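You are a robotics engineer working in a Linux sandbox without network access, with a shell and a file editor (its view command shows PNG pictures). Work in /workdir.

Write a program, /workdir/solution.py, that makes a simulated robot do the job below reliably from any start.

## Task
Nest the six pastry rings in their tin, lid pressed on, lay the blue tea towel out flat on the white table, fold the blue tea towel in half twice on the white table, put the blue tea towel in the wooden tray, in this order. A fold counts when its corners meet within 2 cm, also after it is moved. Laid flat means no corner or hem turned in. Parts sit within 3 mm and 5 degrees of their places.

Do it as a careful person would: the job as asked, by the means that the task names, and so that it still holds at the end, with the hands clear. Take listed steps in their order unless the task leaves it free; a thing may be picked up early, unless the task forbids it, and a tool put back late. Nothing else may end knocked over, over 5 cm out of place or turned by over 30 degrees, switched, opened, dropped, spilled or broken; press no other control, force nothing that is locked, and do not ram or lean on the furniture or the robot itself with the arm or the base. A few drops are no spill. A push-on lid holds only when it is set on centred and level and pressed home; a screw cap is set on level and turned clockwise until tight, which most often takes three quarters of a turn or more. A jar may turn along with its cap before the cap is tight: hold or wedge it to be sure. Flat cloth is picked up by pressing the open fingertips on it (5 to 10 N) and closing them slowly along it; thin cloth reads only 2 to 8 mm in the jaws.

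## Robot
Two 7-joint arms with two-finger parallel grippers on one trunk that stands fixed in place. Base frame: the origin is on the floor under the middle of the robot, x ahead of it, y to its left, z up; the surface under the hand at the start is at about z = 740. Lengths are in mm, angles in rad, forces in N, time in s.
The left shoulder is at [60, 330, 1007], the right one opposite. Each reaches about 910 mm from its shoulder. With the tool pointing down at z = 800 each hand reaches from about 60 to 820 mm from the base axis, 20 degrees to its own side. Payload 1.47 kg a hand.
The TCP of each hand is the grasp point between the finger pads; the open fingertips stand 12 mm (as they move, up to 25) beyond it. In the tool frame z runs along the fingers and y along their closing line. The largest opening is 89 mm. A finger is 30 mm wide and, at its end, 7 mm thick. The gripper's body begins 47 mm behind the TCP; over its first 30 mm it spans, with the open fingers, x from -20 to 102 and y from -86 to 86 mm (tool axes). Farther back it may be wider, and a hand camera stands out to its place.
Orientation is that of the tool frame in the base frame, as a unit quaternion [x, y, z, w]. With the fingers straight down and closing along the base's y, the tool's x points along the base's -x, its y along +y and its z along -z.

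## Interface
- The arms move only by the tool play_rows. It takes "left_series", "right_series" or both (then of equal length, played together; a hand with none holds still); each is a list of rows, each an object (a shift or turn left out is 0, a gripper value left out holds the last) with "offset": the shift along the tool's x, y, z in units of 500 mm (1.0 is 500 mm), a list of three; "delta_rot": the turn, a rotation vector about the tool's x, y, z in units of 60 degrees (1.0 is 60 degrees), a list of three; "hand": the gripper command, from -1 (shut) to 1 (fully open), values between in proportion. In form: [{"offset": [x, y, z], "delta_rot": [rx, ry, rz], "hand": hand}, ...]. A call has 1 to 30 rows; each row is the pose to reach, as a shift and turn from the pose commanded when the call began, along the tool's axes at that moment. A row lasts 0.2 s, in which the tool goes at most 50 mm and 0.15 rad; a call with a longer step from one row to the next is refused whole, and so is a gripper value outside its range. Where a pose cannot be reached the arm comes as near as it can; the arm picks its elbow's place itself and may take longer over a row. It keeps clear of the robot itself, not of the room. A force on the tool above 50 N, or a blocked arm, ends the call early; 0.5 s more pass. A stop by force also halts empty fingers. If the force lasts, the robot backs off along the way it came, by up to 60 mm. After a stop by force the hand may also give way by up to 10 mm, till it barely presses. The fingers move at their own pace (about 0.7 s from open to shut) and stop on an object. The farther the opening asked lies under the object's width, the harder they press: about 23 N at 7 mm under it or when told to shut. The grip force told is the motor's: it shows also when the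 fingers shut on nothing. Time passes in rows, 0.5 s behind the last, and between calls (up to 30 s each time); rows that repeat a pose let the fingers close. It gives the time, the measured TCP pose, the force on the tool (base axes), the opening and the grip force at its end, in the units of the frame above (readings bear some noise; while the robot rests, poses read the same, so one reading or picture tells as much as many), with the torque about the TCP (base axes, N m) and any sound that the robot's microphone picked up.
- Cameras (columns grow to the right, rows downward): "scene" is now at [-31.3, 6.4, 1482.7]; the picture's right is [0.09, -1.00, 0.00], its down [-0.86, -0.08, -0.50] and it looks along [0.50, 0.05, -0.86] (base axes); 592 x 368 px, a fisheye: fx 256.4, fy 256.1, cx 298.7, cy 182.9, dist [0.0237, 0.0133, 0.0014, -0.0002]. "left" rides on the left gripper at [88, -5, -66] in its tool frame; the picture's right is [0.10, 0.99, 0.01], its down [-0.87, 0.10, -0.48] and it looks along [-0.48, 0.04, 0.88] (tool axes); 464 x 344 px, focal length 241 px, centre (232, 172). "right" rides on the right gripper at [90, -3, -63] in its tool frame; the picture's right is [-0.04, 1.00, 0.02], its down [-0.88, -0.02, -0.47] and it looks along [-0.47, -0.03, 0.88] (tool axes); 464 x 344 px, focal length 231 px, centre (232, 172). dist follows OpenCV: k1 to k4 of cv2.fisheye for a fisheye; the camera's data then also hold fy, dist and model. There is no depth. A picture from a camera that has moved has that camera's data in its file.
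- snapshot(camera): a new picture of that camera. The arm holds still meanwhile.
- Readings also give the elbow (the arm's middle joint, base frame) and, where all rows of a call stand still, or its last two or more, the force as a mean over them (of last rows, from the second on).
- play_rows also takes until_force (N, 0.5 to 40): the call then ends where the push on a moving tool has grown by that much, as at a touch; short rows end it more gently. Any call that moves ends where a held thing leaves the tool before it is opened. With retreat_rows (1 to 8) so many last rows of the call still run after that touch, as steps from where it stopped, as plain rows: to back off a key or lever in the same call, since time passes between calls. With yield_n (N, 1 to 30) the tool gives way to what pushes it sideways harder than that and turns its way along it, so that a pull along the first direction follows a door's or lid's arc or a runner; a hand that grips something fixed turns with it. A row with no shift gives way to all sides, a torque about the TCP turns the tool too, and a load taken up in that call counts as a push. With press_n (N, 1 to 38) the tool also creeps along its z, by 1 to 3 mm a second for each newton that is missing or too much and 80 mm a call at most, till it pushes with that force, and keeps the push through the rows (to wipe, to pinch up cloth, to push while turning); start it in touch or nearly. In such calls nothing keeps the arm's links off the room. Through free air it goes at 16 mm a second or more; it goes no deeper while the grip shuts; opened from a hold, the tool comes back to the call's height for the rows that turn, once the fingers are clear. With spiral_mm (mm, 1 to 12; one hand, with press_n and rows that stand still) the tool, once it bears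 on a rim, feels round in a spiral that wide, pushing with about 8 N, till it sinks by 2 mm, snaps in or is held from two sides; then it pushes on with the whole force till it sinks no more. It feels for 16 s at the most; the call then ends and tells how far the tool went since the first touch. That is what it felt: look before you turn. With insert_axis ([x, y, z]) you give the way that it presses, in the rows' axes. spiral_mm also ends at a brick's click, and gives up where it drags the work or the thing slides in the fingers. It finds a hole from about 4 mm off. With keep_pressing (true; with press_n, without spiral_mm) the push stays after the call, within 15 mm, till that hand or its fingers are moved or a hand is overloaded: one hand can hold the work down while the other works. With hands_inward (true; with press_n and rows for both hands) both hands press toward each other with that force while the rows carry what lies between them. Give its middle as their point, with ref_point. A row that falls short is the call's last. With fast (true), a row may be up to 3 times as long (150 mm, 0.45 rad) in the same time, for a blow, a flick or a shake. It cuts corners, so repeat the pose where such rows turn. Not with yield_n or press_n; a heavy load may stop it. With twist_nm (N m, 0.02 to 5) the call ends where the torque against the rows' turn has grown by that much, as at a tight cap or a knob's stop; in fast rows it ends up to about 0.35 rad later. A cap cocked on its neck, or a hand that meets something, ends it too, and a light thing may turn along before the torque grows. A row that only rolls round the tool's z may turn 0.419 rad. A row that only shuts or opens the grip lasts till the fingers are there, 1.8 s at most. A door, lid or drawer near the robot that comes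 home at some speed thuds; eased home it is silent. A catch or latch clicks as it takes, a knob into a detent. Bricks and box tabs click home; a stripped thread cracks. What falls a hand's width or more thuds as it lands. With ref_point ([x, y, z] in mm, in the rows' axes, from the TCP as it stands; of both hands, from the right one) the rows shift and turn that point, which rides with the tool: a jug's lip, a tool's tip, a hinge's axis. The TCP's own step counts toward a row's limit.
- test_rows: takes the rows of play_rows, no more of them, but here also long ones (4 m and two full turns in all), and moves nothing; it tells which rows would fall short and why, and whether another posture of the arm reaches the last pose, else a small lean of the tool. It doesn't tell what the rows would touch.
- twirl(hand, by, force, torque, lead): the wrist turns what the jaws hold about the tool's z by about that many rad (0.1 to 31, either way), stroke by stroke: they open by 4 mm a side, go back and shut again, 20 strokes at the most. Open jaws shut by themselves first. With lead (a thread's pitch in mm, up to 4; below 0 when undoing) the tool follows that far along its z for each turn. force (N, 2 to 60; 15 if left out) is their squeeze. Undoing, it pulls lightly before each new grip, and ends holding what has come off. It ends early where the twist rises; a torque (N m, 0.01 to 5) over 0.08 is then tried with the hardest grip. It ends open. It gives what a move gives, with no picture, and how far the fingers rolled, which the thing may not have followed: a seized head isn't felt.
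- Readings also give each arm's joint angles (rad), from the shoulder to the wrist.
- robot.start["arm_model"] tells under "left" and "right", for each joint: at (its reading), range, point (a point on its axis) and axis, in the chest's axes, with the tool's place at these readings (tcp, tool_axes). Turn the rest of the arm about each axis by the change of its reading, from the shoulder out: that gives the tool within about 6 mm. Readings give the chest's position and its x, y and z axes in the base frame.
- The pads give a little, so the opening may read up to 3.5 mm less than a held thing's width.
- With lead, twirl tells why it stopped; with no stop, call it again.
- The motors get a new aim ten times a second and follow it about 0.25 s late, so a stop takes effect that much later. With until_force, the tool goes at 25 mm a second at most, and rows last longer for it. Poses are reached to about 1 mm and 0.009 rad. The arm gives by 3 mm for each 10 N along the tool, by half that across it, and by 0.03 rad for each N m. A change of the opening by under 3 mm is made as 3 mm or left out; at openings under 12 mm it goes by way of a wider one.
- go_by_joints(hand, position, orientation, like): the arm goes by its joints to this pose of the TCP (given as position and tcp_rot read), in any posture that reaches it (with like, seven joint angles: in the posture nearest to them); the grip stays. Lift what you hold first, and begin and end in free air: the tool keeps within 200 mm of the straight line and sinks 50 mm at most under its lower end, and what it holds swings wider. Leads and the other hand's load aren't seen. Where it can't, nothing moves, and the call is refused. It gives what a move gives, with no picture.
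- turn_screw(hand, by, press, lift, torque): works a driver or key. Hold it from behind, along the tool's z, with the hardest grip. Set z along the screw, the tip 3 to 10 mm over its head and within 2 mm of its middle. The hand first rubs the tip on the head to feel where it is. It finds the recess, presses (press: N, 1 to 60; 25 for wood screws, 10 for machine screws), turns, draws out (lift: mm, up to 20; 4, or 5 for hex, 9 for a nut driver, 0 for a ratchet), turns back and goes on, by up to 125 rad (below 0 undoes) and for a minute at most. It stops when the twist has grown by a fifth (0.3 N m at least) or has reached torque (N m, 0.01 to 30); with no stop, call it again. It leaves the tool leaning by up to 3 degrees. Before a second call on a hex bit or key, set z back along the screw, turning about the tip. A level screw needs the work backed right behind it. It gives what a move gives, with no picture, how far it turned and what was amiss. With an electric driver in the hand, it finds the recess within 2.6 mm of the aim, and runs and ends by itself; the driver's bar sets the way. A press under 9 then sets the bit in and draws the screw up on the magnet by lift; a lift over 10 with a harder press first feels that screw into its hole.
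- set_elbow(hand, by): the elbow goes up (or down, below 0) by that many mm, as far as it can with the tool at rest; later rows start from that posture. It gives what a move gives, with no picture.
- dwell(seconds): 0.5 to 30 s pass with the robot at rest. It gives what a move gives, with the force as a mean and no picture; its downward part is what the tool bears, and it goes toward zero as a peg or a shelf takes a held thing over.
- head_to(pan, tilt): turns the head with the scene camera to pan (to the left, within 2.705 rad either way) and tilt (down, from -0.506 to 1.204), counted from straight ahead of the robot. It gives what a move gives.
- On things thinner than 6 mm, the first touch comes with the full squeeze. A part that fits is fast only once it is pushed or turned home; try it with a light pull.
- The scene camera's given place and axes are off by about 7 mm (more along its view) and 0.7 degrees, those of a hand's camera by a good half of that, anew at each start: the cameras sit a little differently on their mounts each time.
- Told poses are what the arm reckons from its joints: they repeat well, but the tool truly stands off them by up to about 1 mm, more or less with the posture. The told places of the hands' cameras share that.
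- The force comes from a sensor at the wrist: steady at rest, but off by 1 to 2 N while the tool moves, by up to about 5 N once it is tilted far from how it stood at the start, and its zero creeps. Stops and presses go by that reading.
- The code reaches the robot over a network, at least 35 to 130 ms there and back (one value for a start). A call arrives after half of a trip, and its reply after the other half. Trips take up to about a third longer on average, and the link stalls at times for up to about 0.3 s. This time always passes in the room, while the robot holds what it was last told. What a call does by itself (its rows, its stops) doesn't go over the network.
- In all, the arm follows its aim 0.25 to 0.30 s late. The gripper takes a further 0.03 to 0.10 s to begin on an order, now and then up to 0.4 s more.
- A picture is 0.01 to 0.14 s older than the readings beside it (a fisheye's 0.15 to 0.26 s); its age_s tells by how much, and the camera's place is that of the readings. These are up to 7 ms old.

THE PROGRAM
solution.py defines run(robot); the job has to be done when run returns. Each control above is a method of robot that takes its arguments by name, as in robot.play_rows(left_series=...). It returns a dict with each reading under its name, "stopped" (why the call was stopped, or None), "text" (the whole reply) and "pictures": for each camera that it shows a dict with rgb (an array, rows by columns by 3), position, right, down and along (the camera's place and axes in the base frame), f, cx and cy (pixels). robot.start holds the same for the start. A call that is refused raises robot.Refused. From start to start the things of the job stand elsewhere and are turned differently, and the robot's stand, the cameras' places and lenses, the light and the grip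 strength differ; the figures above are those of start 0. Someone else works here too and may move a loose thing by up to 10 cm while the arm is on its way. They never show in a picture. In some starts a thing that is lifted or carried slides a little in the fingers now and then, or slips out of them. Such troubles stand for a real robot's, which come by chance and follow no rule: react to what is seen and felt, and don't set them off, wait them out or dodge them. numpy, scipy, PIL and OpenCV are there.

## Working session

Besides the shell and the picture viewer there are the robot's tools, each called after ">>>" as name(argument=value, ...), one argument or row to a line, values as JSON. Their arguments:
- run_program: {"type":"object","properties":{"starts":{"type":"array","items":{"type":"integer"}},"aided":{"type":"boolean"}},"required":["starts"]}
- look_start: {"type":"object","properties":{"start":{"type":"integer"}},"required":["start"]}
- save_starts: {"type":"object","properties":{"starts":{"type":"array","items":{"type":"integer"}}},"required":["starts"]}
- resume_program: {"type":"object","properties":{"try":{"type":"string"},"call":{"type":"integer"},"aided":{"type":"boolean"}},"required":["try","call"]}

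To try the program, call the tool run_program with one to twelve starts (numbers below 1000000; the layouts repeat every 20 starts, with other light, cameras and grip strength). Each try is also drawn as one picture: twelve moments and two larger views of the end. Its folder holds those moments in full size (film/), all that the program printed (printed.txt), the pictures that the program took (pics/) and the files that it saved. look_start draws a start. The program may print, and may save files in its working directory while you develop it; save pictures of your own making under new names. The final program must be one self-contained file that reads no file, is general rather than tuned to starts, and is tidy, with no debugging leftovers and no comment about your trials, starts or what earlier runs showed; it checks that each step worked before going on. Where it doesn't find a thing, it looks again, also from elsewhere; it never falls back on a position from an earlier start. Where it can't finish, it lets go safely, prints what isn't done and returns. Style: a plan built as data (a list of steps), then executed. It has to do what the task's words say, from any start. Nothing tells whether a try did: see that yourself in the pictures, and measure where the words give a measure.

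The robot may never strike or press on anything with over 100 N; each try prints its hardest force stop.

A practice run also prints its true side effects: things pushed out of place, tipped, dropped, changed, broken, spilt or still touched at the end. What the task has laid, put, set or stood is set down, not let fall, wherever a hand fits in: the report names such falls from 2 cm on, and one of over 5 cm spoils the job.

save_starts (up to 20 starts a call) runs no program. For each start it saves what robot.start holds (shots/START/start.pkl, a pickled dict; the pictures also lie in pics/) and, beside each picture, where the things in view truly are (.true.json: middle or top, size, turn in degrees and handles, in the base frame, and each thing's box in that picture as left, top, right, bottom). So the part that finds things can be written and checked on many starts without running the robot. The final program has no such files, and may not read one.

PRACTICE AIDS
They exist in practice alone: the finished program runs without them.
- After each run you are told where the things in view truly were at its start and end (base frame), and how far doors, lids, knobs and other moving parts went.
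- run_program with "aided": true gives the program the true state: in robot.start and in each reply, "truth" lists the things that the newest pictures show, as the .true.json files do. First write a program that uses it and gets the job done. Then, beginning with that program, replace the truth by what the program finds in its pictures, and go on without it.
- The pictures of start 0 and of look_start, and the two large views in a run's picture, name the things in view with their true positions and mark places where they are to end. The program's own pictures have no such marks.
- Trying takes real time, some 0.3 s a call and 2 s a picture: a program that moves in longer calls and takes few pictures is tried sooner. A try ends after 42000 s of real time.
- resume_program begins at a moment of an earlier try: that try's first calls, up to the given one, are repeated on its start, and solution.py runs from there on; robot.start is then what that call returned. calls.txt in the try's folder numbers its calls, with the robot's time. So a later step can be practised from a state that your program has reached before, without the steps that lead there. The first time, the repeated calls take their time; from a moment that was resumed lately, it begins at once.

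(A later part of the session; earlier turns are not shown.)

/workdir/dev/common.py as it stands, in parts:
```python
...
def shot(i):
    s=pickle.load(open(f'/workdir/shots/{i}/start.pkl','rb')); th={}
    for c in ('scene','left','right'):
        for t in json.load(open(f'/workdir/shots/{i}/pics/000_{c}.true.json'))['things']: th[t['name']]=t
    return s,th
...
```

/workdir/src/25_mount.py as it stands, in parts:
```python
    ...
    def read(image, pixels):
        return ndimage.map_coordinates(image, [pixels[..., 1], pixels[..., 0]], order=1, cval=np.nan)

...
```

```bash
cd /workdir && cat src/35_arms.py src/40_rig.py dev/x_base.py dev/mk.sh
```

```text
# ---------------------------------------------------------------- what the arms can do

# A hand as balls in tool axes (x, y, z, radius): fingers, body, camera and wrist.
HAND_BALLS = np.array([(0, 0, 10, 24), (0, 0, -20, 34), (0, 42, -70, 36), (0, -42, -70, 36),
                       (0, 0, -115, 52), (0, 0, -170, 50), (0, 0, -240, 62),
                       (95, 0, -76, 32), (62, 0, -115, 22)], float)


def clearance(tool, other):
    """The gap between two hands."""
    first, second = (hand[:3] + HAND_BALLS[:, :3] @ tool_axes(hand).T for hand in (tool, other))
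    apart = np.linalg.norm(first[:, None] - second, axis=-1)
    return float((apart - HAND_BALLS[:, 3] - HAND_BALLS[:, 3:]).min())


def arm_slack(hand, tool):
    """How much farther the arm could stretch."""
    fingers = tool_axes(tool)[:, 2]
    wrist = tool[:3] - WRIST_LENGTH * fingers - at(SHOULDER[hand], SHOULDER_Z)
    crank = unit(np.cross(fingers, [-wrist[1], wrist[0], 0]))
    return ARM_LENGTH - float(np.linalg.norm(wrist - WRIST_CRANK * crank))


def tips_at(xy, z, yaw, lean=(0.0, 0.0), opening=0.0):
    """The pose that puts the middle between the fingertips at a place."""
    tool = pose(xy, z, yaw, lean)
    tool[:3] -= fingertip(opening) * tool_axes(tool)[:, 2]
    return tool


def reaching(hand, xy, z, yaw, lean=(0.0, 0.0)):
    """Like tips_at, with the fingers leaning outward as far as it takes to get there."""
    outward = unit(np.subtract(xy[:2], SHOULDER[hand]))
    tools = [tips_at(xy, z, yaw, lean + extra * outward) for extra in np.arange(0, 1.3, 0.025)]
    return max(tools, key=lambda tool: min(arm_slack(hand, tool), 0.0))


def wrist_turn(hand, xy, yaw):
    """How far a yaw turns the wrist from the middle of its range."""
    return abs(SIDE[hand] * (yaw - bearing(np.subtract(xy[:2], SHOULDER[hand]))) - np.pi)


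def yaw_choices(hand, xy, yaw, period=np.pi):
    """The yaws that are the same to the jaws and that the wrist can take."""
    yaws = yaw + period * np.arange(-round(12 / period), round(12 / period) + 1)
    return [choice for choice in yaws if wrist_turn(hand, xy, choice) <= WRIST_RANGE]


# ---------------------------------------------------------------- the robot


class Rig:
    """The robot, moved by tool poses in the base frame."""

    def __init__(self, robot):
        self.robot = robot
        self.now = robot.start
        self.mount = {hand: None for hand in HANDS}
        self.aim = {}
        for hand in HANDS:
            outward = bearing(self.position(hand)[:2] - SHOULDER[hand])
            wrist = self.now[f"{hand}_joint angles"][-1] + np.pi
            self.aim[hand] = self.measured(hand, outward + SIDE[hand] * wrist)

    def position(self, hand):
        return np.array(self.now[f"{hand}_position"], float)

    def axes(self, hand):
        return Rotation.from_quat(self.now[f"{hand}_tcp_rot"]).as_matrix()

    def opening(self, hand):
        return float(self.now[f"{hand}_gripper_width"])

    def force(self, hand):
        return np.array(self.now[f"{hand}_contact_force"], float)

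    def measured(self, hand, near_yaw=None):
        near_yaw = self.aim[hand][3] if near_yaw is None else near_yaw
        axes = self.axes(hand)
        lean = unit(axes[:2, 2]) * np.arccos(np.clip(-axes[2, 2], -1, 1))
        yaw = bearing(turn([-lean[1], lean[0], 0]) @ -axes[:, 0])
        position = self.position(hand)
        return pose(position, position[2], near_yaw + wrap(yaw - near_yaw), lean)

    def call(self, control, **arguments):
        reply = getattr(self.robot, control)(**arguments)
        if "left_position" in reply:
            self.now = reply
        return reply

    def look(self, camera):
        picture = self.call("snapshot", camera=camera)["pictures"][camera]
        view = View(picture, self.mount.get(camera))
        if self.mount.get(camera) is not None:
            view.hide_gripper(self.position(camera), self.axes(camera), self.opening(camera), 1.5)
        return view

    def rows(self, hand, path, openings=None):
        origin, axes = self.aim[hand][:3], tool_axes(self.aim[hand])
        rows = [{"offset": ((tool[:3] - origin) @ axes / 500).tolist(),
                 "delta_rot": (turn_vector(axes.T @ tool_axes(tool)) * 3 / np.pi).tolist()}
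                for tool in path]
        for row, opening in zip(rows, [] if openings is None else openings):
            row["hand"] = float(np.clip(2 * opening / OPEN - 1, -1, 1))
        return rows

    def paths(self, goals, step, hold=0):
        """Rows' poses through each hand's waypoints, at most `step` apart and in time with each other."""
        corners = np.array([np.vstack([self.aim[hand], goals[hand]]) for hand in goals])
        legs = []
        for start, end in zip(np.moveaxis(corners, 1, 0), np.moveaxis(corners, 1, 0)[1:]):
            way = np.linalg.norm((end - start).reshape(-1, 2, 3), axis=-1) / [step, 0.13]
            legs.extend(np.linspace(start, end, max(int(np.ceil(way.max() - 1e-6)), 1) + 1)[1:])
        return dict(zip(goals, np.moveaxis(np.array(legs + legs[-1:] * hold), 1, 0)))

    def move(self, goals, step=45.0, hold=0, opening=None, **options):
        """Take the hands through their waypoints; True if nothing ended the move early."""
        paths = self.paths(goals, step, hold)
        count = len(next(iter(paths.values())))
        openings = None if opening is None else np.broadcast_to(opening, count)
        for part in np.array_split(np.arange(count), -(-count // 30)):
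            series = {f"{hand}_series": self.rows(hand, path[part], None if opening is None else openings[part])
                      for hand, path in paths.items()}
            reply = self.call("play_rows", **series, **options)
            for hand, path in paths.items():
                reached = np.linalg.norm(path[part, :3] - self.position(hand), axis=1).argmin()
                self.aim[hand] = path[part[reached if reply["stopped"] else -1]].copy()
                self.follow(hand, 0.0 if reply["stopped"] else 2.5)
            if reply["stopped"]:
                return False
        return True

    def follow(self, hand, slack):
        """Rows count from the commanded pose: where the tool is not there, count from the tool."""
        measured = self.measured(hand)
        for part, limit in ((slice(0, 3), slack), (slice(3, 6), 0.02)):
            if distance(measured[part], self.aim[hand][part]) > limit:
                self.aim[hand][part] = measured[part]

    def go(self, hand, *waypoints, **options):
        return self.move({hand: waypoints}, **options)

    def shift(self, hands, xy=(0.0, 0.0), z=0.0, **options):
        return self.move({hand: shifted(self.aim[hand], xy, z) for hand in hands}, **options)

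    def grip(self, hands, opening):
        self.shift(hands, opening=opening)


# ---- experiment helpers (never in the final program)
import time, pickle
LOG=open('log.txt','w')
def log(*a): print(*a,file=LOG,flush=True)
def r1(a): return np.round(np.asarray(a,float),1).tolist()
TRUTH={}
_call=Rig.call
STATE=dict(n=0,calls=0,tag='')
def call(self,control,**kw):
    t=time.time(); r=_call(self,control,**kw); STATE['calls']+=1
    for th in (r.get('truth') or []): TRUTH[th['name']]=th
    if control=='snapshot':
        STATE['n']+=1
        pickle.dump(dict(pic=r['pictures'][kw['camera']],truth=r.get('truth'),mount=self.mount.get(kw['camera']),now={k:v for k,v in self.now.items() if k not in('pictures','truth')}),open('snap_%03d_%s_%s.pkl'%(STATE['n'],kw['camera'],STATE['tag']),'wb'))
        log('  #%d snap %d %s'%(STATE['calls'],STATE['n'],kw['camera']))
    elif 'left_position' in r:
        hs=[h for h in HANDS if h+'_series' in kw or kw.get('hand')==h]
        log('  #%d'%STATE['calls'],control[:4],len(kw.get(hs[0]+'_series',[])) if hs else '',{k:v for k,v in kw.items() if 'series' not in k and k not in('like','orientation')} or '','t=%.0f real %.1f'%(r['time'],time.time()-t),(r['stopped'] or '')[-110:-40],'REACH '+r['text'][max(0,r['text'].find('out of reach')-40):][:230] if 'out of reach' in r['text'] else '','HEARD '+r['text'].split('heard')[1][:20] if 'heard' in r['text'] else '',*[(h[0],r1(r[h+'_position']),r[h+'_contact_force'],r[h+'_gripper_width']) for h in hs])
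    return r
Rig.call=call
def snap(g,cam,tag=''):
    STATE['tag']=tag; v=g.look(cam); STATE['tag']=''; return v
def towel(tag=''):
    t=TRUTH['blue tea towel']; c=np.array(t['own_corners'])
    log('TOWEL',tag,c.astype(int).tolist(),'open',t['lies_open'],'top',t['top_z'],'sides',[int(distance(c[i],c[(i+1)%4])) for i in range(4)],{k:v for k,v in t.items() if k not in('name','centre','corners','own_corners','lies_open','top_z','box')})
    return c
def begin(robot):
    for th in (robot.start.get('truth') or []): TRUTH[th['name']]=th
    return Rig(robot)
_paths=Rig.paths
def paths(self,goals,step,hold=0):
    P=_paths(self,goals,step,hold); n=len(next(iter(P.values())))
    Q={h:P.get(h,[self.aim[h]]*n) for h in HANDS}
    c=min(clearance(a,b) for a,b in zip(Q['left'],Q['right'])); sl=min(arm_slack(h,t) for h in P for t in P[h])
    if c<25 or sl<-6: log('  ! clearance %.0f slack %.0f'%(c,sl))
    return P
Rig.paths=paths
#!/bin/bash
# usage: mk.sh experiment.py  -> solution.py = src + helpers + experiment
cd /workdir; cat src/*.py dev/x_base.py "$@" > solution.py; python3 -m py_compile solution.py
```

```bash
cd /workdir && cat dev/x2.py dev/x3.py dev/x19.py dev/t4.py dev/common.py
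```

```text
def pinch(g,h,xy,yaw,Z,w=40,lean=(0,0),press=7,n=3):
    g.go(h,pose(xy,Z+100,yaw,lean),opening=w)
    g.go(h,pose(xy,Z+fingertip(w)+4,yaw,lean),step=25)
    g.move({h:g.aim[h]},hold=n,opening=np.linspace(w,0,n+1),press_n=press)
    log('pinched',g.opening(h),g.position(h)[2]-Z)
def run(robot):
    g=begin(robot); Z=740
    g.move({'left':pose((400,180),Z+280,0.0),'right':pose((400,-240),Z+280,0.0)},step=30,hold=2)
    g.move({'left':pose((620,180),Z+120,0.0),'right':pose((620,-240),Z+120,0.0)},step=25)
    snap(g,'scene','tips'); towel('tips')
    g.go('right',pose((640,-150),Z+40,0.0),step=25); g.grip(['right'],40); g.shift(['right'],z=150)
    snap(g,'scene','released'); c=towel('released')
    e=unit(c[0,:2]-c[1,:2]); b=heading(bearing(e)-np.pi/4)
    yaw=bearing(b)-np.pi/2
    g.go('right',pose(c[1,:2],Z+150,yaw),hold=1); snap(g,'right','corner')
    pinch(g,'right',c[1,:2]+b*18,yaw,Z,w=40); snap(g,'right','pinched')
    g.shift(['right'],z=80); snap(g,'right','lifted'); towel('lifted')
    g.move({'left':pose((450,100),Z+490,0.8),'right':pose((450,-100),Z+490,-1.57)},step=30,hold=2)
    snap(g,'scene','hang'); towel('hang')
    g.move({'left':shifted(g.aim['left'],(0,80)),'right':shifted(g.aim['right'],(0,-80))},step=5,until_force=2.5)
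    snap(g,'scene','taut'); towel('taut'); snap(g,'left','taut'); snap(g,'right','taut')
def pinch(g,h,xy,yaw,Z,w=40,lean=(0,0),press=7,n=3):
    g.go(h,pose(xy,Z+100,yaw,lean),opening=w)
    g.go(h,pose(xy,Z+fingertip(w)+4,yaw,lean),step=25)
    g.move({h:g.aim[h]},hold=n,opening=np.linspace(w,0,n+1),press_n=press)
    log('pinched',g.opening(h),g.position(h)[2]-Z)
def tip(xy,z,yaw,lean=(0,0)):
    p=pose(xy,z,yaw,lean); p[:3]-=25*tool_axes(p)[:,2]; return p
def run(robot):
    g=begin(robot); Z=740
    log(g.aim)
    g.grip(['left'],50); g.go('left',pose((350,380),Z+400,0.8))
    g.go('right',pose((480,60),Z+560,-1.57,(0.7,0.7)),hold=3); snap(g,'scene','hang1'); towel('hang1')
    g.go('right',pose((480,70),Z+470,-1.57,(0.3,0.3)),pose((520,-200),Z+270,-1.57),step=30); snap(g,'scene','trail'); c=towel('trail')
    b=unit(g.position('right')[:2]-c[3,:2]); yaw=bearing(b)+np.pi/2
    g.go('left',pose(c[3,:2],Z+150,yaw),hold=1); snap(g,'left','tip')
    pinch(g,'left',c[3,:2]+b*15,yaw,Z,w=40); snap(g,'left','pinched')
    g.shift(['left'],z=80); snap(g,'left','lifted'); towel('lifted')
    g.move({'left':pose((420,220),Z+330,0.0),'right':pose((420,-240),Z+330,-1.57)},step=30)
    g.move({'left':shifted(g.aim['left'],(0,80)),'right':shifted(g.aim['right'],(0,-80))},step=5,until_force=2.0)
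    snap(g,'scene','diag'); towel('diag')
    g.shift(HANDS,(-10,0),-70); g.shift(HANDS,(200,0),-140,step=25); snap(g,'scene','tips'); towel('tips')
    g.go('left',pose((630,150),Z+40,0.0),step=25); g.grip(['left'],40); g.shift(['left'],z=150)
    snap(g,'scene','released'); c=towel('released')
    e=unit(c[1,:2]-c[0,:2]); b=heading(bearing(e)+np.pi/4); yaw=bearing(b)+np.pi/2
    g.go('right',pose(g.aim['right'][:2],Z+120,-1.57,(0,0.35)))
    g.go('left',pose(c[0,:2],Z+150,yaw),hold=1); snap(g,'left','corner')
    pinch(g,'left',c[0,:2]+b*15,yaw,Z,w=40); snap(g,'left','pinched')
    g.shift(['left'],z=80); towel('lifted')
    g.move({'left':pose((450,105),Z+400,1.3),'right':pose((450,-155),Z+400,-1.8)},step=30,hold=2)
    g.move({'left':shifted(g.aim['left'],(0,80)),'right':shifted(g.aim['right'],(0,-80))},step=5,until_force=2.0)
    snap(g,'scene','taut'); towel('taut')
def run(robot):
    g=begin(robot)
    g.call('head_to',pan=0.0,tilt=0.9)
    log(g.aim,[g.now[h+'_joint angles'] for h in HANDS])
    g.move({h:pose((250,480*SIDE[h]),1080,0.9*SIDE[h]+bearing((190,150*SIDE[h]))) for h in HANDS})
    log([g.now[h+'_joint angles'] for h in HANDS])
    snap(g,'scene','park'); T=TRUTH['white table']; Z=T['top'][2]; a=np.radians(T['yaw']+90); n=heading(a); l=heading(a+np.pi/2); f=np.array(T['top'][:2])@n-337.5
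    for d,ys in((90,(330,180,30)),(240,(30,180,330))):
        for y in ys:
            g.move({h:pose((f+d-np.tan(a)*yy,yy),Z+200,1.57*SIDE[h]) for h,yy in(('left',y),('right',y-350))},hold=1)
            for h in HANDS: snap(g,h,'survey')
exec(open('/workdir/dev/common.py').read())
def cands(view,Z):
    below=view.position[:2]+unit(view.axes[2,:2])*110
    G=Grid.around(below,230,1.0); radii=RING_RADII
    S=tube_scores(view,G,Z,Z+30,radii); S=np.concatenate([S,tube_scores(view,G,Z+4,Z+37,[TIN_RADIUS])])
    col,seen=view.sample(at(G.xy,Z+15)); r,b=tints(cv2.GaussianBlur(col,(0,0),2),table_white(view))
    best=S.max(0); out=[]
    pk=(best==ndimage.maximum_filter(best,31))&(best>0.5)
    for i in np.argwhere(pk):
        k=S[:,i[0],i[1]].argmax(); m=np.linalg.norm(G.xy-G.place(i),axis=-1)<(radii+(34,))[k]
        out.append((G.place(i),k,best[tuple(i)],r[m].mean(),b[m].mean(),(b-r)[m].std()))
    return out
for d in sorted(glob.glob('runs/027_start*')):
    p,t,n=load(d+'/snap_001_scene_park.pkl'); t=alltruth(d); v=View(p); T=t['white table']; Z=T['top'][2]; a=np.radians(T['yaw']+90); f=(np.array(T['top'][:2])@heading(a)-337.5)/np.cos(a)
    t0=time.time(); F=find_front_edge(v,Z); G=Grid((F.origin[0]+40,-300),(F.origin[0]+450,300),4); w=np.median(v.sample(at(G.xy,Z))[0].reshape(-1,3),axis=0)
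    tr,sc=find_tray(v,Z,w,[Frame(F.place((dd,y)),F.yaw+q) for dd in range(140,540,20) for y in range(-800,200,20) for q in(-.3,-.15,0,.15,.3)])
    print(d[-7:],'front err %.0f %.1f'%(F.origin[0]-f,np.degrees(F.yaw-a)),'tray',np.round(tr.origin-t['linen tray']['top'][:2]),'%.1f %.2f'%(np.degrees(tr.yaw)-90-t['linen tray']['yaw'],sc),'%.1fs'%(time.time()-t0))
    P=[np.array(t[k+' pastry ring']['centre'][:2]) if k+' pastry ring' in t else None for k in RING_NAMES]+[np.array(t['ring tin']['centre'][:2])]
    mount={}; hits=[[] for _ in P]; fp=[]; t0=time.time()
    L=[load(f)+(f,) for f in sorted(glob.glob(d+'/snap*survey.pkl'))]
    for p,t2,n,f in L:
        for j,k in enumerate(RING_NAMES):
            if k+' pastry ring' in t2: P[j]=np.array(t2[k+' pastry ring']['centre'][:2])
    for p,t2,n,f in L:
        h='left' if 'left' in f else 'right'; tcp=np.array(n[h+'_position']); ax=Rotation.from_quat(n[h+'_tcp_rot']).as_matrix()
        if h not in mount: mount[h],q=fit_mount(View(p),tcp,ax,n[h+'_gripper_width']); print('   mount %.2f'%q,end='')
        v=View(p,mount[h]); v.hide_gripper(tcp,ax,n[h+'_gripper_width'],1.5)
        for xy,k,s,r,b,sd in cands(v,Z):
            j=np.argmin([distance(xy,q) if q is not None else 999 for q in P])
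            if distance(xy,P[j])<12: hits[j].append('%d:%.0f'%(k,s*10))
            elif s>0.62: fp.append((round(float(s),2),int(k),round(float(r),2),round(float(b),2),int(F.local(xy)[0])))
    print(' %.0fs'%(time.time()-t0)); print('   ',' | '.join(' '.join(sorted(x,key=lambda s:-int(s[2:]))[:3]) for x in hits)); print('    FP',len(fp),sorted(fp)[::-1][:4])
import sys,glob,pickle,json,time
for _f in sorted(glob.glob('/workdir/src/*.py')): exec(compile(open(_f).read(),_f,'exec'))
def shot(i):
    s=pickle.load(open(f'/workdir/shots/{i}/start.pkl','rb')); th={}
    for c in ('scene','left','right'):
        for t in json.load(open(f'/workdir/shots/{i}/pics/000_{c}.true.json'))['things']: th[t['name']]=t
    return s,th
def load(f):
    d=pickle.load(open(f,'rb')); return d['pic'],{t['name']:t for t in d['truth'] or []},d['now']
def show(ims,cols,out='/workdir/view/a.png',sc=1,labels=None,flip=True):
    o=[]
    for k,im in enumerate(ims):
        im=np.clip(im,0,255).astype(np.uint8)
        if im.ndim==2: im=np.dstack([im]*3)
        if flip: im=im[::-1,::-1]
        im=cv2.resize(np.ascontiguousarray(im[:,:,::-1]),None,fx=sc,fy=sc,interpolation=cv2.INTER_AREA if sc<1 else cv2.INTER_CUBIC)
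        if labels is not None: cv2.putText(im,str(labels[k]),(4,14),0,0.45,(0,255,255),1)
        o.append(im)
    H=max(i.shape[0] for i in o);W=max(i.shape[1] for i in o)
    o=[cv2.copyMakeBorder(i,0,H-i.shape[0],0,W-i.shape[1],0) for i in o]
    while len(o)%cols: o.append(np.zeros_like(o[0]))
    cv2.imwrite(out,np.vstack([np.hstack(o[j:j+cols]) for j in range(0,len(o),cols)]))
def alltruth(d):
    t={}
    for f in sorted(glob.glob(d+'/snap*.pkl'))[:13][::-1]: t.update(load(f)[1])
    return t
```

```bash
cd /workdir && cat dev/x5h.py dev/x13h.py dev/x15h.py dev/x15.py dev/x16.py dev/x17.py dev/x18.py; cat dev/pm.py dev/top.py
```

```text
def seq(*ps): return {k:[p[k] for p in ps] for k in ps[0]}
def pinch2(g,P,Z,w,press=7,up=110):
    P={k:(p+((0,0),))[:3] for k,p in P.items()}
    g.move({k:tips_at(xy,Z+up-25,yaw,l,w) for k,(xy,yaw,l) in P.items()},opening=w)
    g.move({k:tips_at(xy,Z+4+15*np.sin(np.hypot(*l)),yaw,l,w) for k,(xy,yaw,l) in P.items()},step=30)
    g.move({k:g.aim[k] for k in P},hold=12,opening=np.r_[[w]*4,np.linspace(w,0,9)],press_n=press)
    g.move({k:tips_at(xy,Z+25,yaw,l) for k,(xy,yaw,l) in P.items()})
def gaps(c): return [round(distance(c[i],c[j])) for i,j in((0,3),(1,2),(0,1),(2,3),(0,2),(1,3))]
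def edge_pinch2(g,E,Z,w=40,out=6,press=7,up=70,n=9):
    """E: hand -> (edge point, inward, yaw)"""
    inner={h:e+i*(w-out) for h,(e,i,y) in E.items()}
    def P(o,z): return {h:tips_at(inner[h]-i*o/2,z,y,(0,0),w) for h,(e,i,y) in E.items()}
    g.move(P(w,Z+up),opening=w); g.move(P(w,Z+4),step=30)
    ops=np.r_[[w]*4,np.linspace(w,0,n)[1:],0,0]
    path=seq(*[P(o,Z+4) for o in ops])
    g.call('play_rows',**{h+'_series':g.rows(h,path[h],ops) for h in E},press_n=press)
    for h in E: g.aim[h]=path[h][-1]; g.follow(h,2.5)
    g.move({h:tips_at(inner[h],Z+20,E[h][2]) for h in E})
    return inner
def near_yaw(g,h,xy,yaw,period=2*np.pi): return min(yaw_choices(h,xy,yaw,period),key=lambda y:abs(y-g.aim[h][3]))
def scoop_pose(inner,inward,z,yaw,o,rise,w):
    tilt=min(np.arcsin(min(rise/(o+7),1)),0.36)
    return tips_at(inner-inward*np.cos(tilt)*o/2,z+rise-np.sin(tilt)*o/2,yaw,inward*tilt,w)
def scoop(g,h,edge,inward,yaw,Z,rise,w=70,out=6,press=7,n=13):
    inner=edge+inward*(w-out)
    g.go(h,scoop_pose(inner,inward,Z+60,yaw,w,rise,w),opening=w); g.go(h,scoop_pose(inner,inward,Z+2,yaw,w,rise,w),step=25)
    r=g.call('play_rows',**{h+'_series':g.rows(h,[g.aim[h]]*5)},press_n=press); g.follow(h,0); log('torque',r[h+'_wrist_torque'],np.dot(r[h+'_wrist_torque'][:2],heading(bearing(inward)+np.pi/2)))
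    z0=g.aim[h][2]-scoop_pose(inner,inward,0,yaw,w,rise,w)[2]; log('z0',z0)
    ops=np.r_[[w]*2,np.linspace(w,0,n)[1:],0,0]
    path=[scoop_pose(inner,inward,z0,yaw,max(o,12),rise,w) for o in ops]
    g.call('play_rows',**{h+'_series':g.rows(h,path,ops)},press_n=press); g.aim[h]=path[-1]; g.follow(h,0)
    g.go(h,tips_at(inner,Z+25,yaw,inward*0.36))
    return inner
def run(robot):
    g=begin(robot); Z=740
    c=towel('fold2')[:,:2]; log(gaps(c)); K=np.array(TRUTH['blue tea towel']['corners'])[:,:2]
    S=c.mean(axis=0); d=heading(np.radians(155)); a=bearing(d); S=S+d*((c-S)@d).min()
    g.go('left',pose((400,380),Z+250,1.0))
    y=near_yaw(g,'right',S,a+np.pi/2); log(y,S)
    g.go('right',tips_at(S+d*22,Z+150,y)); snap(g,'right','over')
    O=scoop(g,'right',S,d,y,Z,7); snap(g,'right','pinched'); log(gaps(towel('pinched')))
    g.go('right',tips_at(O+d*30,Z+110,y,d*0.2),tips_at(O+d*120,Z+270,y),step=25,hold=2); snap(g,'scene','hang'); log(gaps(towel('hang')))
    b=np.radians(50); e=heading(b); T=np.array([566,-459.])+e*60; y+=b-a
    def P(s,h,l=0): return reaching('right',T+e*s,Z+6+h,y,e*l)
    g.go('right',P(235,275),step=25,hold=3); snap(g,'scene','over'); log(gaps(towel('over')))
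    g.go('right',P(235,215),P(195,180),P(90,70,0.2),P(25,28,0.3),P(0,12,0.3),step=20); snap(g,'right','laid'); log(gaps(towel('laid')))
    g.grip(['right'],50); g.go('right',P(0,70,0.2),tips_at((600,-330),Z+200,y)); snap(g,'right','end'); log(gaps(towel('end'))); log(TRUTH['blue tea towel'])
def run(robot):
    g=begin(robot); Z=740
    b=np.radians(50); e=heading(b); T=np.array([566,-459.])+e*60; y=g.aim['right'][3]
    def P(s,h,l=0): return reaching('right',T+e*s,Z+6+h,y,e*l)
    g.go('right',P(235,215),P(195,180),P(90,70,0.1),P(25,32,0.0),P(0,16,-0.6),step=20); snap(g,'right','laid'); log(gaps(towel('laid')))
    g.grip(['right'],30); snap(g,'right','open'); log(gaps(towel('open')))
    g.go('right',P(0,45,-0.6),opening=80); snap(g,'right','open2'); log(gaps(towel('open2')))
    g.go('right',P(0,90,-0.4),tips_at((600,-330),Z+200,y)); snap(g,'right','end'); log(gaps(towel('end')))
def run(robot):
    g=begin(robot); Z=740
    g.shift(HANDS,z=80); snap(g,'scene'); c=towel('flat')[:,:2]; c[3]=c[0]+c[2]-c[1]
    u=unit(c[3]+c[2]-c[0]-c[1]); a=bearing(u); v=heading(a+np.pi/2); m=c.mean(axis=0)+u*3
    pinch2(g,{k:(m+v*SIDE[k]*149,a+SIDE[k]*1.57) for k in HANDS},Z,44)
    def both(m,a,d,h,half=148,lean=(0,0),yaw=(1.57,-1.57),out=(0,0)): return {k:reaching(k,m+heading(a)*d+heading(a+np.pi/2)*half*SIDE[k],Z+h,a+yaw[i],heading(a)*lean[i]-heading(a+np.pi/2)*SIDE[k]*out[i]) for i,k in enumerate(HANDS)}
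    g.move(both(m,a,0,235),step=30)
    m=np.array([560,0.]); b=np.radians(-60)
    g.move(seq(*[both(m,t,150*f,235) for f in(0.25,0.5,0.75,1) for t in [a+(b-a)*f]]),step=25); a=b
    g.move(seq(both(m,a,150,215),both(m,a,125,185),both(m,a,20,80,lean=(.2,.2)),both(m,a,-70,25,lean=(.5,.5)),both(m,a,-95,12,lean=(.5,.5))),step=25)
    g.grip(HANDS,24); g.move(seq(both(m,a,-115,50,lean=(.4,.4)),both(m,a,60,150,148))); snap(g,'left','fold1'); snap(g,'right','fold1'); c=towel('fold1'); log(gaps(c)); c=c[:,:2]
    v=unit(c[0]-c[1]); a=bearing(v); u=heading(a-np.pi/2); e=(c[0]+c[1])/2; log('s',(c[1]-c[2])@u,(c[0]-c[3])@u,'lat',(c[1]-c[2])@v)
    Y=(1.57,1.57-2*np.pi); R=e-u*14; L=e-u*222; m=(R+L)/2
    g.move(both(m,0,0,180,170)); g.move(both(m,a,0,120,150,yaw=Y))
    pinch2(g,{'left':(L,a+Y[0]),'right':(R,a+Y[1],-u*0.4)},Z,46)
    snap(g,'left','pinched'); snap(g,'right','pinched')
    g.move(both(m,a,0,160,103,yaw=Y,out=(0,.4)),step=25,hold=2); snap(g,'scene','hang2'); log(gaps(towel('hang2')))
    g.move(seq(*[both(m,a,d,h,103,(l,l),Y,(0,.4)) for d,h,l in((110,160,0),(110,140,0),(85,115,0),(10,50,0.3),(-40,25,0.6),(-80,18,0.6))]),step=20); snap(g,'scene','laid2'); log(gaps(towel('laid2')))
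    g.grip(HANDS,28); g.move(seq(both(m,a,-105,55,103,(.6,.6),Y,(0,.4)),both(m,a,0,160,110,(0,0),Y))); snap(g,'left','fold2'); snap(g,'right','fold2'); c=towel('fold2'); log(gaps(c)); log(TRUTH['blue tea towel'])
def tpinch(g,h,edge,inward,Z,inset,tilt,w,press):
    yaw=near_yaw(g,h,edge,bearing(-inward)); xy=edge+inward*(inset+15*np.cos(tilt))
    P=lambda z,s=0: tips_at(xy+inward*s,Z+z+15*np.sin(tilt),yaw,inward*tilt,w)
    g.go(h,P(50),opening=w); g.go(h,P(3),step=25)
    ops=np.r_[[w]*4,np.linspace(w,0,9)[1:],0,0]; path=[P(3,0.02*k) for k in range(len(ops))]
    g.call('play_rows',**{h+'_series':g.rows(h,path,ops)},press_n=press); g.follow(h,0)
    g.go(h,P(40),hold=1); snap(g,h,'t%.1f_i%d_p%d'%(tilt,inset,press)); log('RESULT',inset,tilt,w,press,g.opening(h))
    g.grip([h],50); g.go(h,P(60))
def run(robot):
    g=begin(robot); Z=740
    g.go('left',pose((400,380),Z+250,1.0))
    for k,(inset,tilt,w,press) in enumerate(TRIALS):
        snap(g,'scene'); c=towel()[:,:2]; v=unit(c[0]-c[1]); u=heading(bearing(v)-np.pi/2)
        if k<3: tpinch(g,'right',c[1]+v*(165,60,255)[k],-u,Z,inset,tilt,w,press)
        else: tpinch(g,'right',c[2]-u*(70,150)[k-3],v,Z,inset,tilt,w,press)
import sys, cv2, numpy as np, pickle
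# usage: pm.py out scale cols pkl-files...
out,sc,cols=sys.argv[1],float(sys.argv[2]),int(sys.argv[3])
ims=[]
for f in sys.argv[4:]:
    im=pickle.load(open(f,'rb'))['pic']['rgb'][:,:,::-1]; im=cv2.resize(im,None,fx=sc,fy=sc,interpolation=cv2.INTER_CUBIC if sc>1 else cv2.INTER_AREA)
    cv2.putText(im,f.split('/')[-1][5:-4],(4,14),0,0.45,(0,255,255),1); ims.append(im)
H=max(i.shape[0] for i in ims);W=max(i.shape[1] for i in ims)
ims=[cv2.copyMakeBorder(i,0,H-i.shape[0],0,W-i.shape[1],0) for i in ims]
while len(ims)%cols: ims.append(np.zeros_like(ims[0]))
cv2.imwrite(out,np.vstack([np.hstack(ims[j:j+cols]) for j in range(0,len(ims),cols)]))
exec(open('/workdir/dev/common.py').read())
# usage: top.py Z cx cy half cell cols pkls
Z,cx,cy,half,cell,cols=map(float,sys.argv[1:7]); ims=[]
for f in sys.argv[7:]:
    d=pickle.load(open(f,'rb')); v=View(d['pic'],d.get('mount')); G=Grid.around((cx,cy),half,cell)
    im,seen=v.sample(at(G.xy,Z)); im=np.clip(im*1.4*seen[...,None],0,255).astype(np.uint8).copy()
    for t in d['truth'] or []:
        if 'towel' in t['name']:
            for c in t['own_corners']:
                i=G.index(v.on_plane(v.project(np.array(c)),Z)); cv2.circle(im,(int(i[1]),int(i[0])),2,(255,0,0),-1)
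    ims.append(im)
show(ims,int(cols),labels=[f.split('snap_')[1] for f in sys.argv[7:]])
```

View /workdir/start0/pics/000_scene.png

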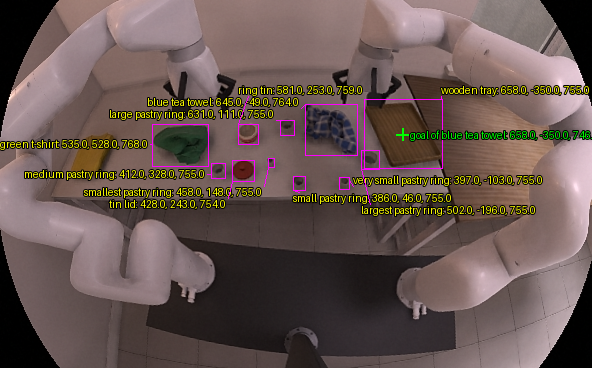

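```bash
cd /workdir && cat dev/x1.py; echo ------; cat dev/t2.py dev/t3.py; ls runs/003_start0 | head -70; ls runs/004_start8 | head -40
```

```text
def pinch(g,h,xy,yaw,Z,w=40,lean=(0,0),press=7):
    g.go(h,pose(xy,Z+130,yaw,lean),opening=w)
    g.go(h,pose(xy,Z+45,yaw,lean),step=20)
    g.go(h,pose(xy,Z+10,yaw,lean),step=5,until_force=5)
    g.move({h:g.aim[h]},hold=9,opening=np.r_[np.linspace(w,0,8),0,0],press_n=press)
    log('pinched',g.opening(h),g.position(h)[2]-Z)
def run(robot):
    g=begin(robot)
    g.call('head_to',pan=0.0,tilt=0.8)
    g.move({'left':pose((330,330),1050,0.5),'right':pose((330,-400),1050,-0.5)})
    snap(g,'scene'); Z=TRUTH['white table']['top'][2]
    c=TRUTH['largest pastry ring']['centre'][:2]
    g.go('right',pose(c,Z+100,-0.5),opening=80); g.go('right',pose(c,Z+30,-0.5),step=20); g.grip(['right'],50)
    t=TRUTH['wooden tray']['centre']
    g.go('right',pose(c,Z+100,-0.5),pose((400,-430),Z+100,-0.5),pose((400,-430),Z+32,-0.5)); g.grip(['right'],80); g.shift(['right'],z=200)
    c=towel('start')
    g.go('left',pose(c[0,:2]-[100,50],Z+220,0.0),hold=1); snap(g,'left','heap')
    g.go('left',pose(c[0,:2]-[30,0],Z+130,0.0,(0.3,-0.1)),hold=1); snap(g,'left','corner')
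    m=np.array(TRUTH['blue tea towel']['centre'][:2])
    lean=0.3*unit(c[0,:2]-SHOULDER['left'])
    pinch(g,'left',c[0,:2]+15*unit(m-c[0,:2])-lean*24,0.8,Z,lean=lean); snap(g,'left','pinched')
    g.shift(['left'],z=100); snap(g,'left','lifted'); towel('lift')
    g.go('left',pose((560,150),Z+150,0.8)); snap(g,'scene'); c=towel('moved')
    g.go('right',pose(c[2,:2]-[0,0],Z+200,-0.5),hold=1); snap(g,'right','corner')
    m=np.array(TRUTH['blue tea towel']['centre'][:2])
    pinch(g,'right',c[2,:2]+15*unit(m-c[2,:2]),-0.5,Z); snap(g,'right','pinched')
    g.shift(['right'],z=100); snap(g,'right','lifted'); towel('lift')
    g.move({'left':pose((520,150),Z+380,0.0),'right':pose((520,-200),Z+380,0.0)},hold=2); snap(g,'scene','diag'); towel('diag')
    for k in range(9):
        g.move({'left':shifted(g.aim['left'],(0,12)),'right':shifted(g.aim['right'],(0,-12))},hold=2,step=6); towel('stretch')
        if abs(g.force('left')[1]-g.force('right')[1])>7: break
    snap(g,'scene','taut')
------
exec(open('/workdir/dev/common.py').read())
for i in range(20):
    s,th=shot(i)
    if 'white table' not in th: print(i,'no table',[ (k,th[k]['centre'][:2]) for k in th if k in('ring tin','wooden tray')]); continue
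    T=th['white table']; a=np.radians(T['yaw']+90); u=heading(a); v=heading(a+np.pi/2); o=np.array(T['top'][:2])-u*337.5
    l=(np.array(th['ring tin']['centre'][:2])-o)@v-38 if 'ring tin' in th else -135
    m=o+v*(l-175)
    print(i,'yaw',T['yaw']+90,'front mid',m.round(),'far reach',round(distance(m+u*470+v*140,SHOULDER['left'])),round(distance(m+u*470-v*140,SHOULDER['right'])),'nearR from L',round(distance(m+u*20-v*140,SHOULDER['left'])))
exec(open('/workdir/dev/common.py').read())
ims=[]
for f in sorted(glob.glob('runs/027_start*/snap_001_scene_park.pkl')):
    p,t,n=load(f); v=View(p); G=Grid((120,-800),(1100,700),4)
    im,seen=v.sample(at(G.xy,740)); w=np.median(im[70:160,120:300].reshape(-1,3),axis=0); ims.append(im/w*170)
show(ims,4)
calls.txt
film
film.png
pics
printed.txt
snap_001_left_survey.pkl
snap_002_right_survey.pkl
snap_003_left_survey.pkl
snap_004_right_survey.pkl
snap_005_left_survey.pkl
snap_006_right_survey.pkl
snap_007_left_survey.pkl
snap_008_right_survey.pkl
snap_009_scene_.pkl
snap_010_left_cal.pkl
snap_011_left_cal.pkl
snap_012_left_cal.pkl
snap_013_left_cal.pkl
snap_014_left_hover.pkl
snap_015_left_low.pkl
snap_016_left_gripped.pkl
snap_017_left_lifted.pkl
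snap_018_left_neartin.pkl
snap_019_left_overtin.pkl
snap_020_left_placed.pkl
snap_021_left_hover.pkl
snap_022_left_low.pkl
snap_023_left_gripped.pkl
snap_024_left_lifted.pkl
snap_025_left_neartin.pkl
snap_026_left_overtin.pkl
snap_027_left_placed.pkl
snap_028_left_hover.pkl
snap_029_left_low.pkl
snap_030_left_gripped.pkl
snap_031_left_lifted.pkl
snap_032_left_neartin.pkl
snap_033_left_overtin.pkl
snap_034_left_placed.pkl
snap_035_left_hover.pkl
snap_036_left_low.pkl
snap_037_left_gripped.pkl
snap_038_left_lifted.pkl
snap_039_left_neartin.pkl
snap_040_left_overtin.pkl
snap_041_left_placed.pkl
snap_042_left_hover.pkl
snap_043_left_low.pkl
snap_044_left_gripped.pkl
snap_045_left_lifted.pkl
snap_046_left_neartin.pkl
snap_047_left_overtin.pkl
snap_048_left_placed.pkl
snap_049_left_hover.pkl
snap_050_left_low.pkl
snap_051_left_gripped.pkl
snap_052_left_lifted.pkl
snap_053_left_neartin.pkl
snap_054_left_overtin.pkl
snap_055_left_placed.pkl
snap_056_left_lidhover.pkl
snap_057_left_lidlow.pkl
snap_058_left_lidat.pkl
snap_059_left_lidgrip.pkl
snap_060_left_lidlift.pkl
snap_061_left_lidnear.pkl
snap_062_left_lidon.pkl
snap_063_left_lidpress.pkl
snap_064_left_lidpress.pkl
snap_065_left_lidpress.pkl
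calls.txt
film
film.png
log.txt
pics
printed.txt
snap_001_left_hover.pkl
snap_002_left_inside.pkl
snap_003_left_insidelift.pkl
snap_004_left_hover.pkl
snap_005_left_inside.pkl
snap_006_left_insidelift.pkl
snap_007_left_hover.pkl
snap_008_left_inside.pkl
snap_009_left_insidelift.pkl
snap_010_left_hover.pkl
snap_011_left_hover.pkl
solution.py
```

```bash
cd /workdir && python3 -c "
exec(open('/workdir/dev/common.py').read())
s,th=shot(3)
for k,v in th.items(): print(k,{a:b for a,b in v.items() if a not in('name','box')})
print(s.keys())
"; cat dev/overview.py dev/lay.py | head -60
```

```text
smallest pastry ring {'centre': [644.0, 36.0, 750.0], 'size': [21.0, 21.0, 30.0], 'yaw': -161.0, 'tilt': 0, 'foot_top_z': [735.0, 765.0]}
very small pastry ring {'centre': [348.0, 234.0, 750.0], 'size': [29.0, 29.0, 30.0], 'yaw': -179.0, 'tilt': 0, 'foot_top_z': [735.0, 765.0]}
small pastry ring {'centre': [403.0, 197.0, 750.0], 'size': [36.0, 36.0, 30.0], 'yaw': -147.0, 'tilt': 0, 'foot_top_z': [735.0, 765.0]}
medium pastry ring {'centre': [417.0, -45.0, 750.0], 'size': [44.0, 44.0, 30.0], 'yaw': 40.0, 'tilt': 0, 'foot_top_z': [735.0, 765.0]}
large pastry ring {'centre': [375.0, -262.0, 750.0], 'size': [51.0, 51.0, 30.0], 'yaw': 9.0, 'tilt': 0, 'foot_top_z': [735.0, 765.0]}
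largest pastry ring {'centre': [452.0, -274.0, 750.0], 'size': [59.0, 59.0, 30.0], 'yaw': -81.0, 'tilt': 0, 'foot_top_z': [735.0, 765.0]}
tin lid {'centre': [428.0, 104.0, 749.0], 'size': [76.0, 76.0, 28.0], 'yaw': -98.0, 'tilt': 0, 'foot_top_z': [735.0, 763.0]}
blue tea towel {'centre': [574.0, -76.0, 758.0], 'corners': [[457.0, -170.0, 736.0], [540.0, -224.0, 744.0], [674.0, 3.0, 736.0], [606.0, 31.0, 748.0]], 'top_z': 800.0, 'own_corners': [[654.0, 28.0, 736.0], [672.0, -65.0, 748.0], [457.0, -170.0, 736.0], [617.0, -34.0, 781.0]], 'lies_open': 0.2}
white table {'top': [621.0, 264.0, 735.0], 'size': [1650.0, 675.0], 'yaw': -85.0}
linen tray {'top': [575.0, -458.0, 741.0], 'size': [214.0, 284.0], 'yaw': -86.0}
ring tin {'centre': [527.0, 166.0, 754.0], 'size': [70.0, 70.0, 38.0], 'yaw': -84.0, 'tilt': 0, 'foot_top_z': [735.0, 773.0]}
green t-shirt {'centre': [497.0, 435.0, 764.0], 'corners': [[404.0, 342.0, 739.0], [563.0, 336.0, 752.0], [562.0, 537.0, 751.0], [460.0, 527.0, 778.0]], 'top_z': 815.0, 'own_corners': [[553.0, 381.0, 737.0], [462.0, 411.0, 736.0], [555.0, 499.0, 736.0], [542.0, 455.0, 772.0]], 'lies_open': 0.22, 'neck': [531.0, 463.0, 764.0]}
wooden tray {'centre': [575.0, -458.0, 750.0], 'size': [230.0, 300.0, 30.0], 'yaw': -86.0, 'tilt': 0, 'foot_top_z': [735.0, 765.0]}
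dict_keys(['stopped', 'text', 'time', 'left_position', 'left_tcp_rot', 'left_contact_force', 'left_wrist_torque', 'left_gripper_width', 'left_grasp_force', 'left_joint angles', 'left_elbow', 'right_position', 'right_tcp_rot', 'right_contact_force', 'right_wrist_torque', 'right_gripper_width', 'right_grasp_force', 'right_joint angles', 'right_elbow', 'chest position', 'chest axes', 'head pan, tilt', 'pictures', 'arm_model'])
import pickle, json, numpy as np, cv2
ims=[]
for i in range(20):
    s=pickle.load(open(f'shots/{i}/start.pkl','rb'))
    th={}
    for c in ('scene','left','right'):
        for t in json.load(open(f'shots/{i}/pics/000_{c}.true.json'))['things']: th[t['name']]=t
    print('---',i,s['left_position'],s['right_position'],s['head pan, tilt'],s['chest position'], [ (c,p['rgb'].shape,p['f']) for c,p in s['pictures'].items()])
    for n,t in th.items():
        print('   ',n,t.get('centre',t.get('top')),t.get('size'),t.get('yaw'),t.get('tilt'),t.get('lies_open',''),t.get('top_z',''))
    im=s['pictures']['scene']['rgb'][:,:,::-1].copy()
    cv2.putText(im,str(i),(10,30),0,1,(0,255,255),2)
    ims.append(im)
for k in range(0,20,6):
    g=ims[k:k+6]
    while len(g)<6: g.append(np.zeros_like(g[0]))
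    cv2.imwrite(f'view/ov{k}.png',np.vstack([np.hstack(g[j:j+2]) for j in (0,2,4)]))
exec(open('/workdir/dev/common.py').read())
for i in range(20):
    s,t=shot(i); T=t['white table']; a=np.radians(T['yaw']+90); n=heading(a); l=heading(a+np.pi/2); f=np.array(T['top'][:2])@n-337.5
    R=[np.array(t[k]['centre'][:2]) for k in t if 'pastry' in k or 'lid' in k]; r=[t[k]['size'][0]/2 for k in t if 'pastry' in k or 'lid' in k]
    R2=R+[np.array(t['ring tin']['centre'][:2])]; r2=r+[35]
    gap=min(distance(R2[p],R2[q])-r2[p]-r2[q] for p in range(len(R2)) for q in range(p))
    tr=t.get('wooden tray'); 
    print(i,len(R),'front %.0f yaw %.0f depth %.0f..%.0f y %.0f..%.0f gap %.0f farL %.0f tin d%.0f y%.0f'%(f,np.degrees(a),min(p@n-f for p in R),max(p@n-f for p in R),min(p[1] for p in R),max(p[1] for p in R),gap,max(distance(p,SHOULDER['left']) for p in R),R2[-1]@n-f,R2[-1]@l), 'tray d%.0f y%.0f yaw%.0f R%.0f'%(np.array(tr['centre'][:2])@n-f,np.array(tr['centre'][:2])@l,wrap(tr['yaw']-T['yaw'],180),distance(tr['centre'][:2],SHOULDER['right'])) if tr else '', [k for k in t if not any(w in k for w in('ring','lid','towel','table','tray','shirt'))])
```

```bash
cd /workdir && ls runs/003_start0/*.py; sed -n '/^def run/,$p' runs/003_start0/solution.py; grep -n -i -E "lid|snap" runs/003_start0/printed.txt | cut -c1-250 | tail -30
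```

```text
runs/003_start0/solution.py
def run(robot):
    g = Rig(robot)
    g.take(robot.head_to(pan=0, tilt=0.95))
    Z=g.truth['ring tin']['foot_top_z'][0]
    tilt=Rot.from_euler('y',0.3).as_matrix()@down(0)
    for (xl,yl),(xr,yr) in [((480,110),(480,-330)),((330,110),(330,-330)),((330,330),(330,-110)),((480,330),(480,-110))]:
        g.move({'left':([xl,yl,1000],tilt),'right':([xr,yr,1000],tilt)},hold=1)
        g.snap('left','survey'); g.snap('right','survey')
    g.move({'left':([330,330,1000],down(0)),'right':([300,-400,1050],down(0))},hold=1)
    g.snap('scene')
    tin=np.array(g.truth['ring tin']['centre'][:2]); lid=np.array(g.truth['tin lid']['centre'][:2])
    for yaw,z in ((0,110),(1.57,160),(3.14,110),(1.57,90)):
        R=down(yaw)
        g.go('left',[*(tin-R[:2,0]*25),Z+z],R,hold=2,grip=89); g.snap('left','cal')
    for nm,d in zip(NAMES,DIA):
        name=nm+' pastry ring'
        c=np.array(g.truth[name]['centre'][:2])
        if np.linalg.norm(c-[60,330])>690: print('far',name); continue
        yaw=clear_yaw(g,name,c,d,np.arange(0,3.1,0.2)); R=down(yaw)
        g.go('left',[*(c-R[:2,0]*20),Z+110],R,hold=2,grip=d+16); g.snap('left','hover')
        c=np.array(g.truth[name]['centre'][:2])
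        g.go('left',[*c,Z+70],R,hold=1); g.snap('left','low')
        g.go('left',[*c,Z+30-7+tip(d)],R,step=10,hold=1)
        g.grip('left',d-8); g.snap('left','gripped')
        g.go('left',[*c,Z+48+23+tip(d)],R,step=25); g.snap('left','lifted')
        tin=np.array(g.truth['ring tin']['centre'][:2])
        g.go('left',[*(tin-R[:2,0]*40),Z+48+23+tip(d)],R,step=30,hold=1); g.snap('left','neartin')
        tin=np.array(g.truth['ring tin']['centre'][:2])
        g.go('left',[*tin,Z+42+23+tip(d)],R,step=30,hold=2);g.go('left',[*tin,Z+42+23+tip(d)],R,hold=1); g.snap('left','overtin'); print(g.truth[name])
        g.go('left',[*tin,Z+(39.5 if d>40 else 34)+tip(d)],R,step=4,until_force=4)
        g.grip('left',d+5)
        g.go('left',[*tin,Z+80],R)
        g.go('left',[*(tin-R[:2,0]*35),Z+110],R,grip=80,hold=1); g.snap('left','placed'); print(g.truth[name],g.truth['ring tin'])
    R=down(0)
    g.go('left',[*(lid-R[:2,0]*20),Z+110],R,hold=2,grip=60); g.snap('left','lidhover')
    lid=np.array(g.truth['tin lid']['centre'][:2])
    g.go('left',[*(lid-R[:2,0]*20),Z+60],R,hold=2,grip=60); g.snap('left','lidlow')
    g.go('left',[*lid,Z+60],R,hold=1,grip=40)
    g.go('left',[*lid,Z+28-10+25],R,step=4,until_force=5); g.snap('left','lidat')
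    g.grip('left',0); g.snap('left','lidgrip')
    g.go('left',[*lid,Z+43+48],R,step=25); g.snap('left','lidlift')
    g.go('left',[*(tin-R[:2,0]*50),Z+43+48],R,step=25); g.snap('left','lidnear')
    g.go('left',[*tin,Z+43+44],R,step=25,hold=2);g.go('left',[*tin,Z+43+44],R,step=25,hold=1)
    r=g.go('left',[*tin,Z+43+20],R,step=3,until_force=4); print(r['text']); g.snap('left','lidon');print(g.truth['tin lid'])
    for f in (10,20,38):
        r=g.take(robot.play_rows(left_series=[{}]*6,press_n=f)); print(r['text']); g.snap('left','lidpress');print(g.truth['tin lid'])
    g.grip('left',50)
    g.go('left',[*(tin-R[:2,0]*20),Z+140],R,grip=80); g.snap('left','closed');print(g.truth['tin lid'])
    g.go('left',[330,330,1000],down(0))
    print('real',time.time()-g.t0)
126:{'name': 'tin lid', 'centre': [581.0, 251.0, 785.0], 'size': [76.0, 76.0, 28.0], 'yaw': -159.0, 'tilt': 0, 'foot_top_z': [771.0, 800.0]}
150:{'name': 'tin lid', 'centre': [582.0, 251.0, 785.0], 'size': [76.0, 76.0, 28.0], 'yaw': -158.0, 'tilt': 0, 'foot_top_z': [771.0, 799.0]}
174:{'name': 'tin lid', 'centre': [582.0, 251.0, 785.0], 'size': [76.0, 76.0, 28.0], 'yaw': -158.0, 'tilt': 0, 'foot_top_z': [771.0, 799.0]}
198:heard: snap
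199:{'name': 'tin lid', 'centre': [582.0, 251.0, 784.0], 'size': [76.0, 76.0, 28.0], 'yaw': -158.0, 'tilt': 0, 'foot_top_z': [770.0, 798.0]}
202:{'name': 'tin lid', 'centre': [583.0, 251.0, 784.0], 'size': [76.0, 76.0, 28.0], 'yaw': -158.0, 'tilt': 0, 'foot_top_z': [770.0, 798.0]}
```

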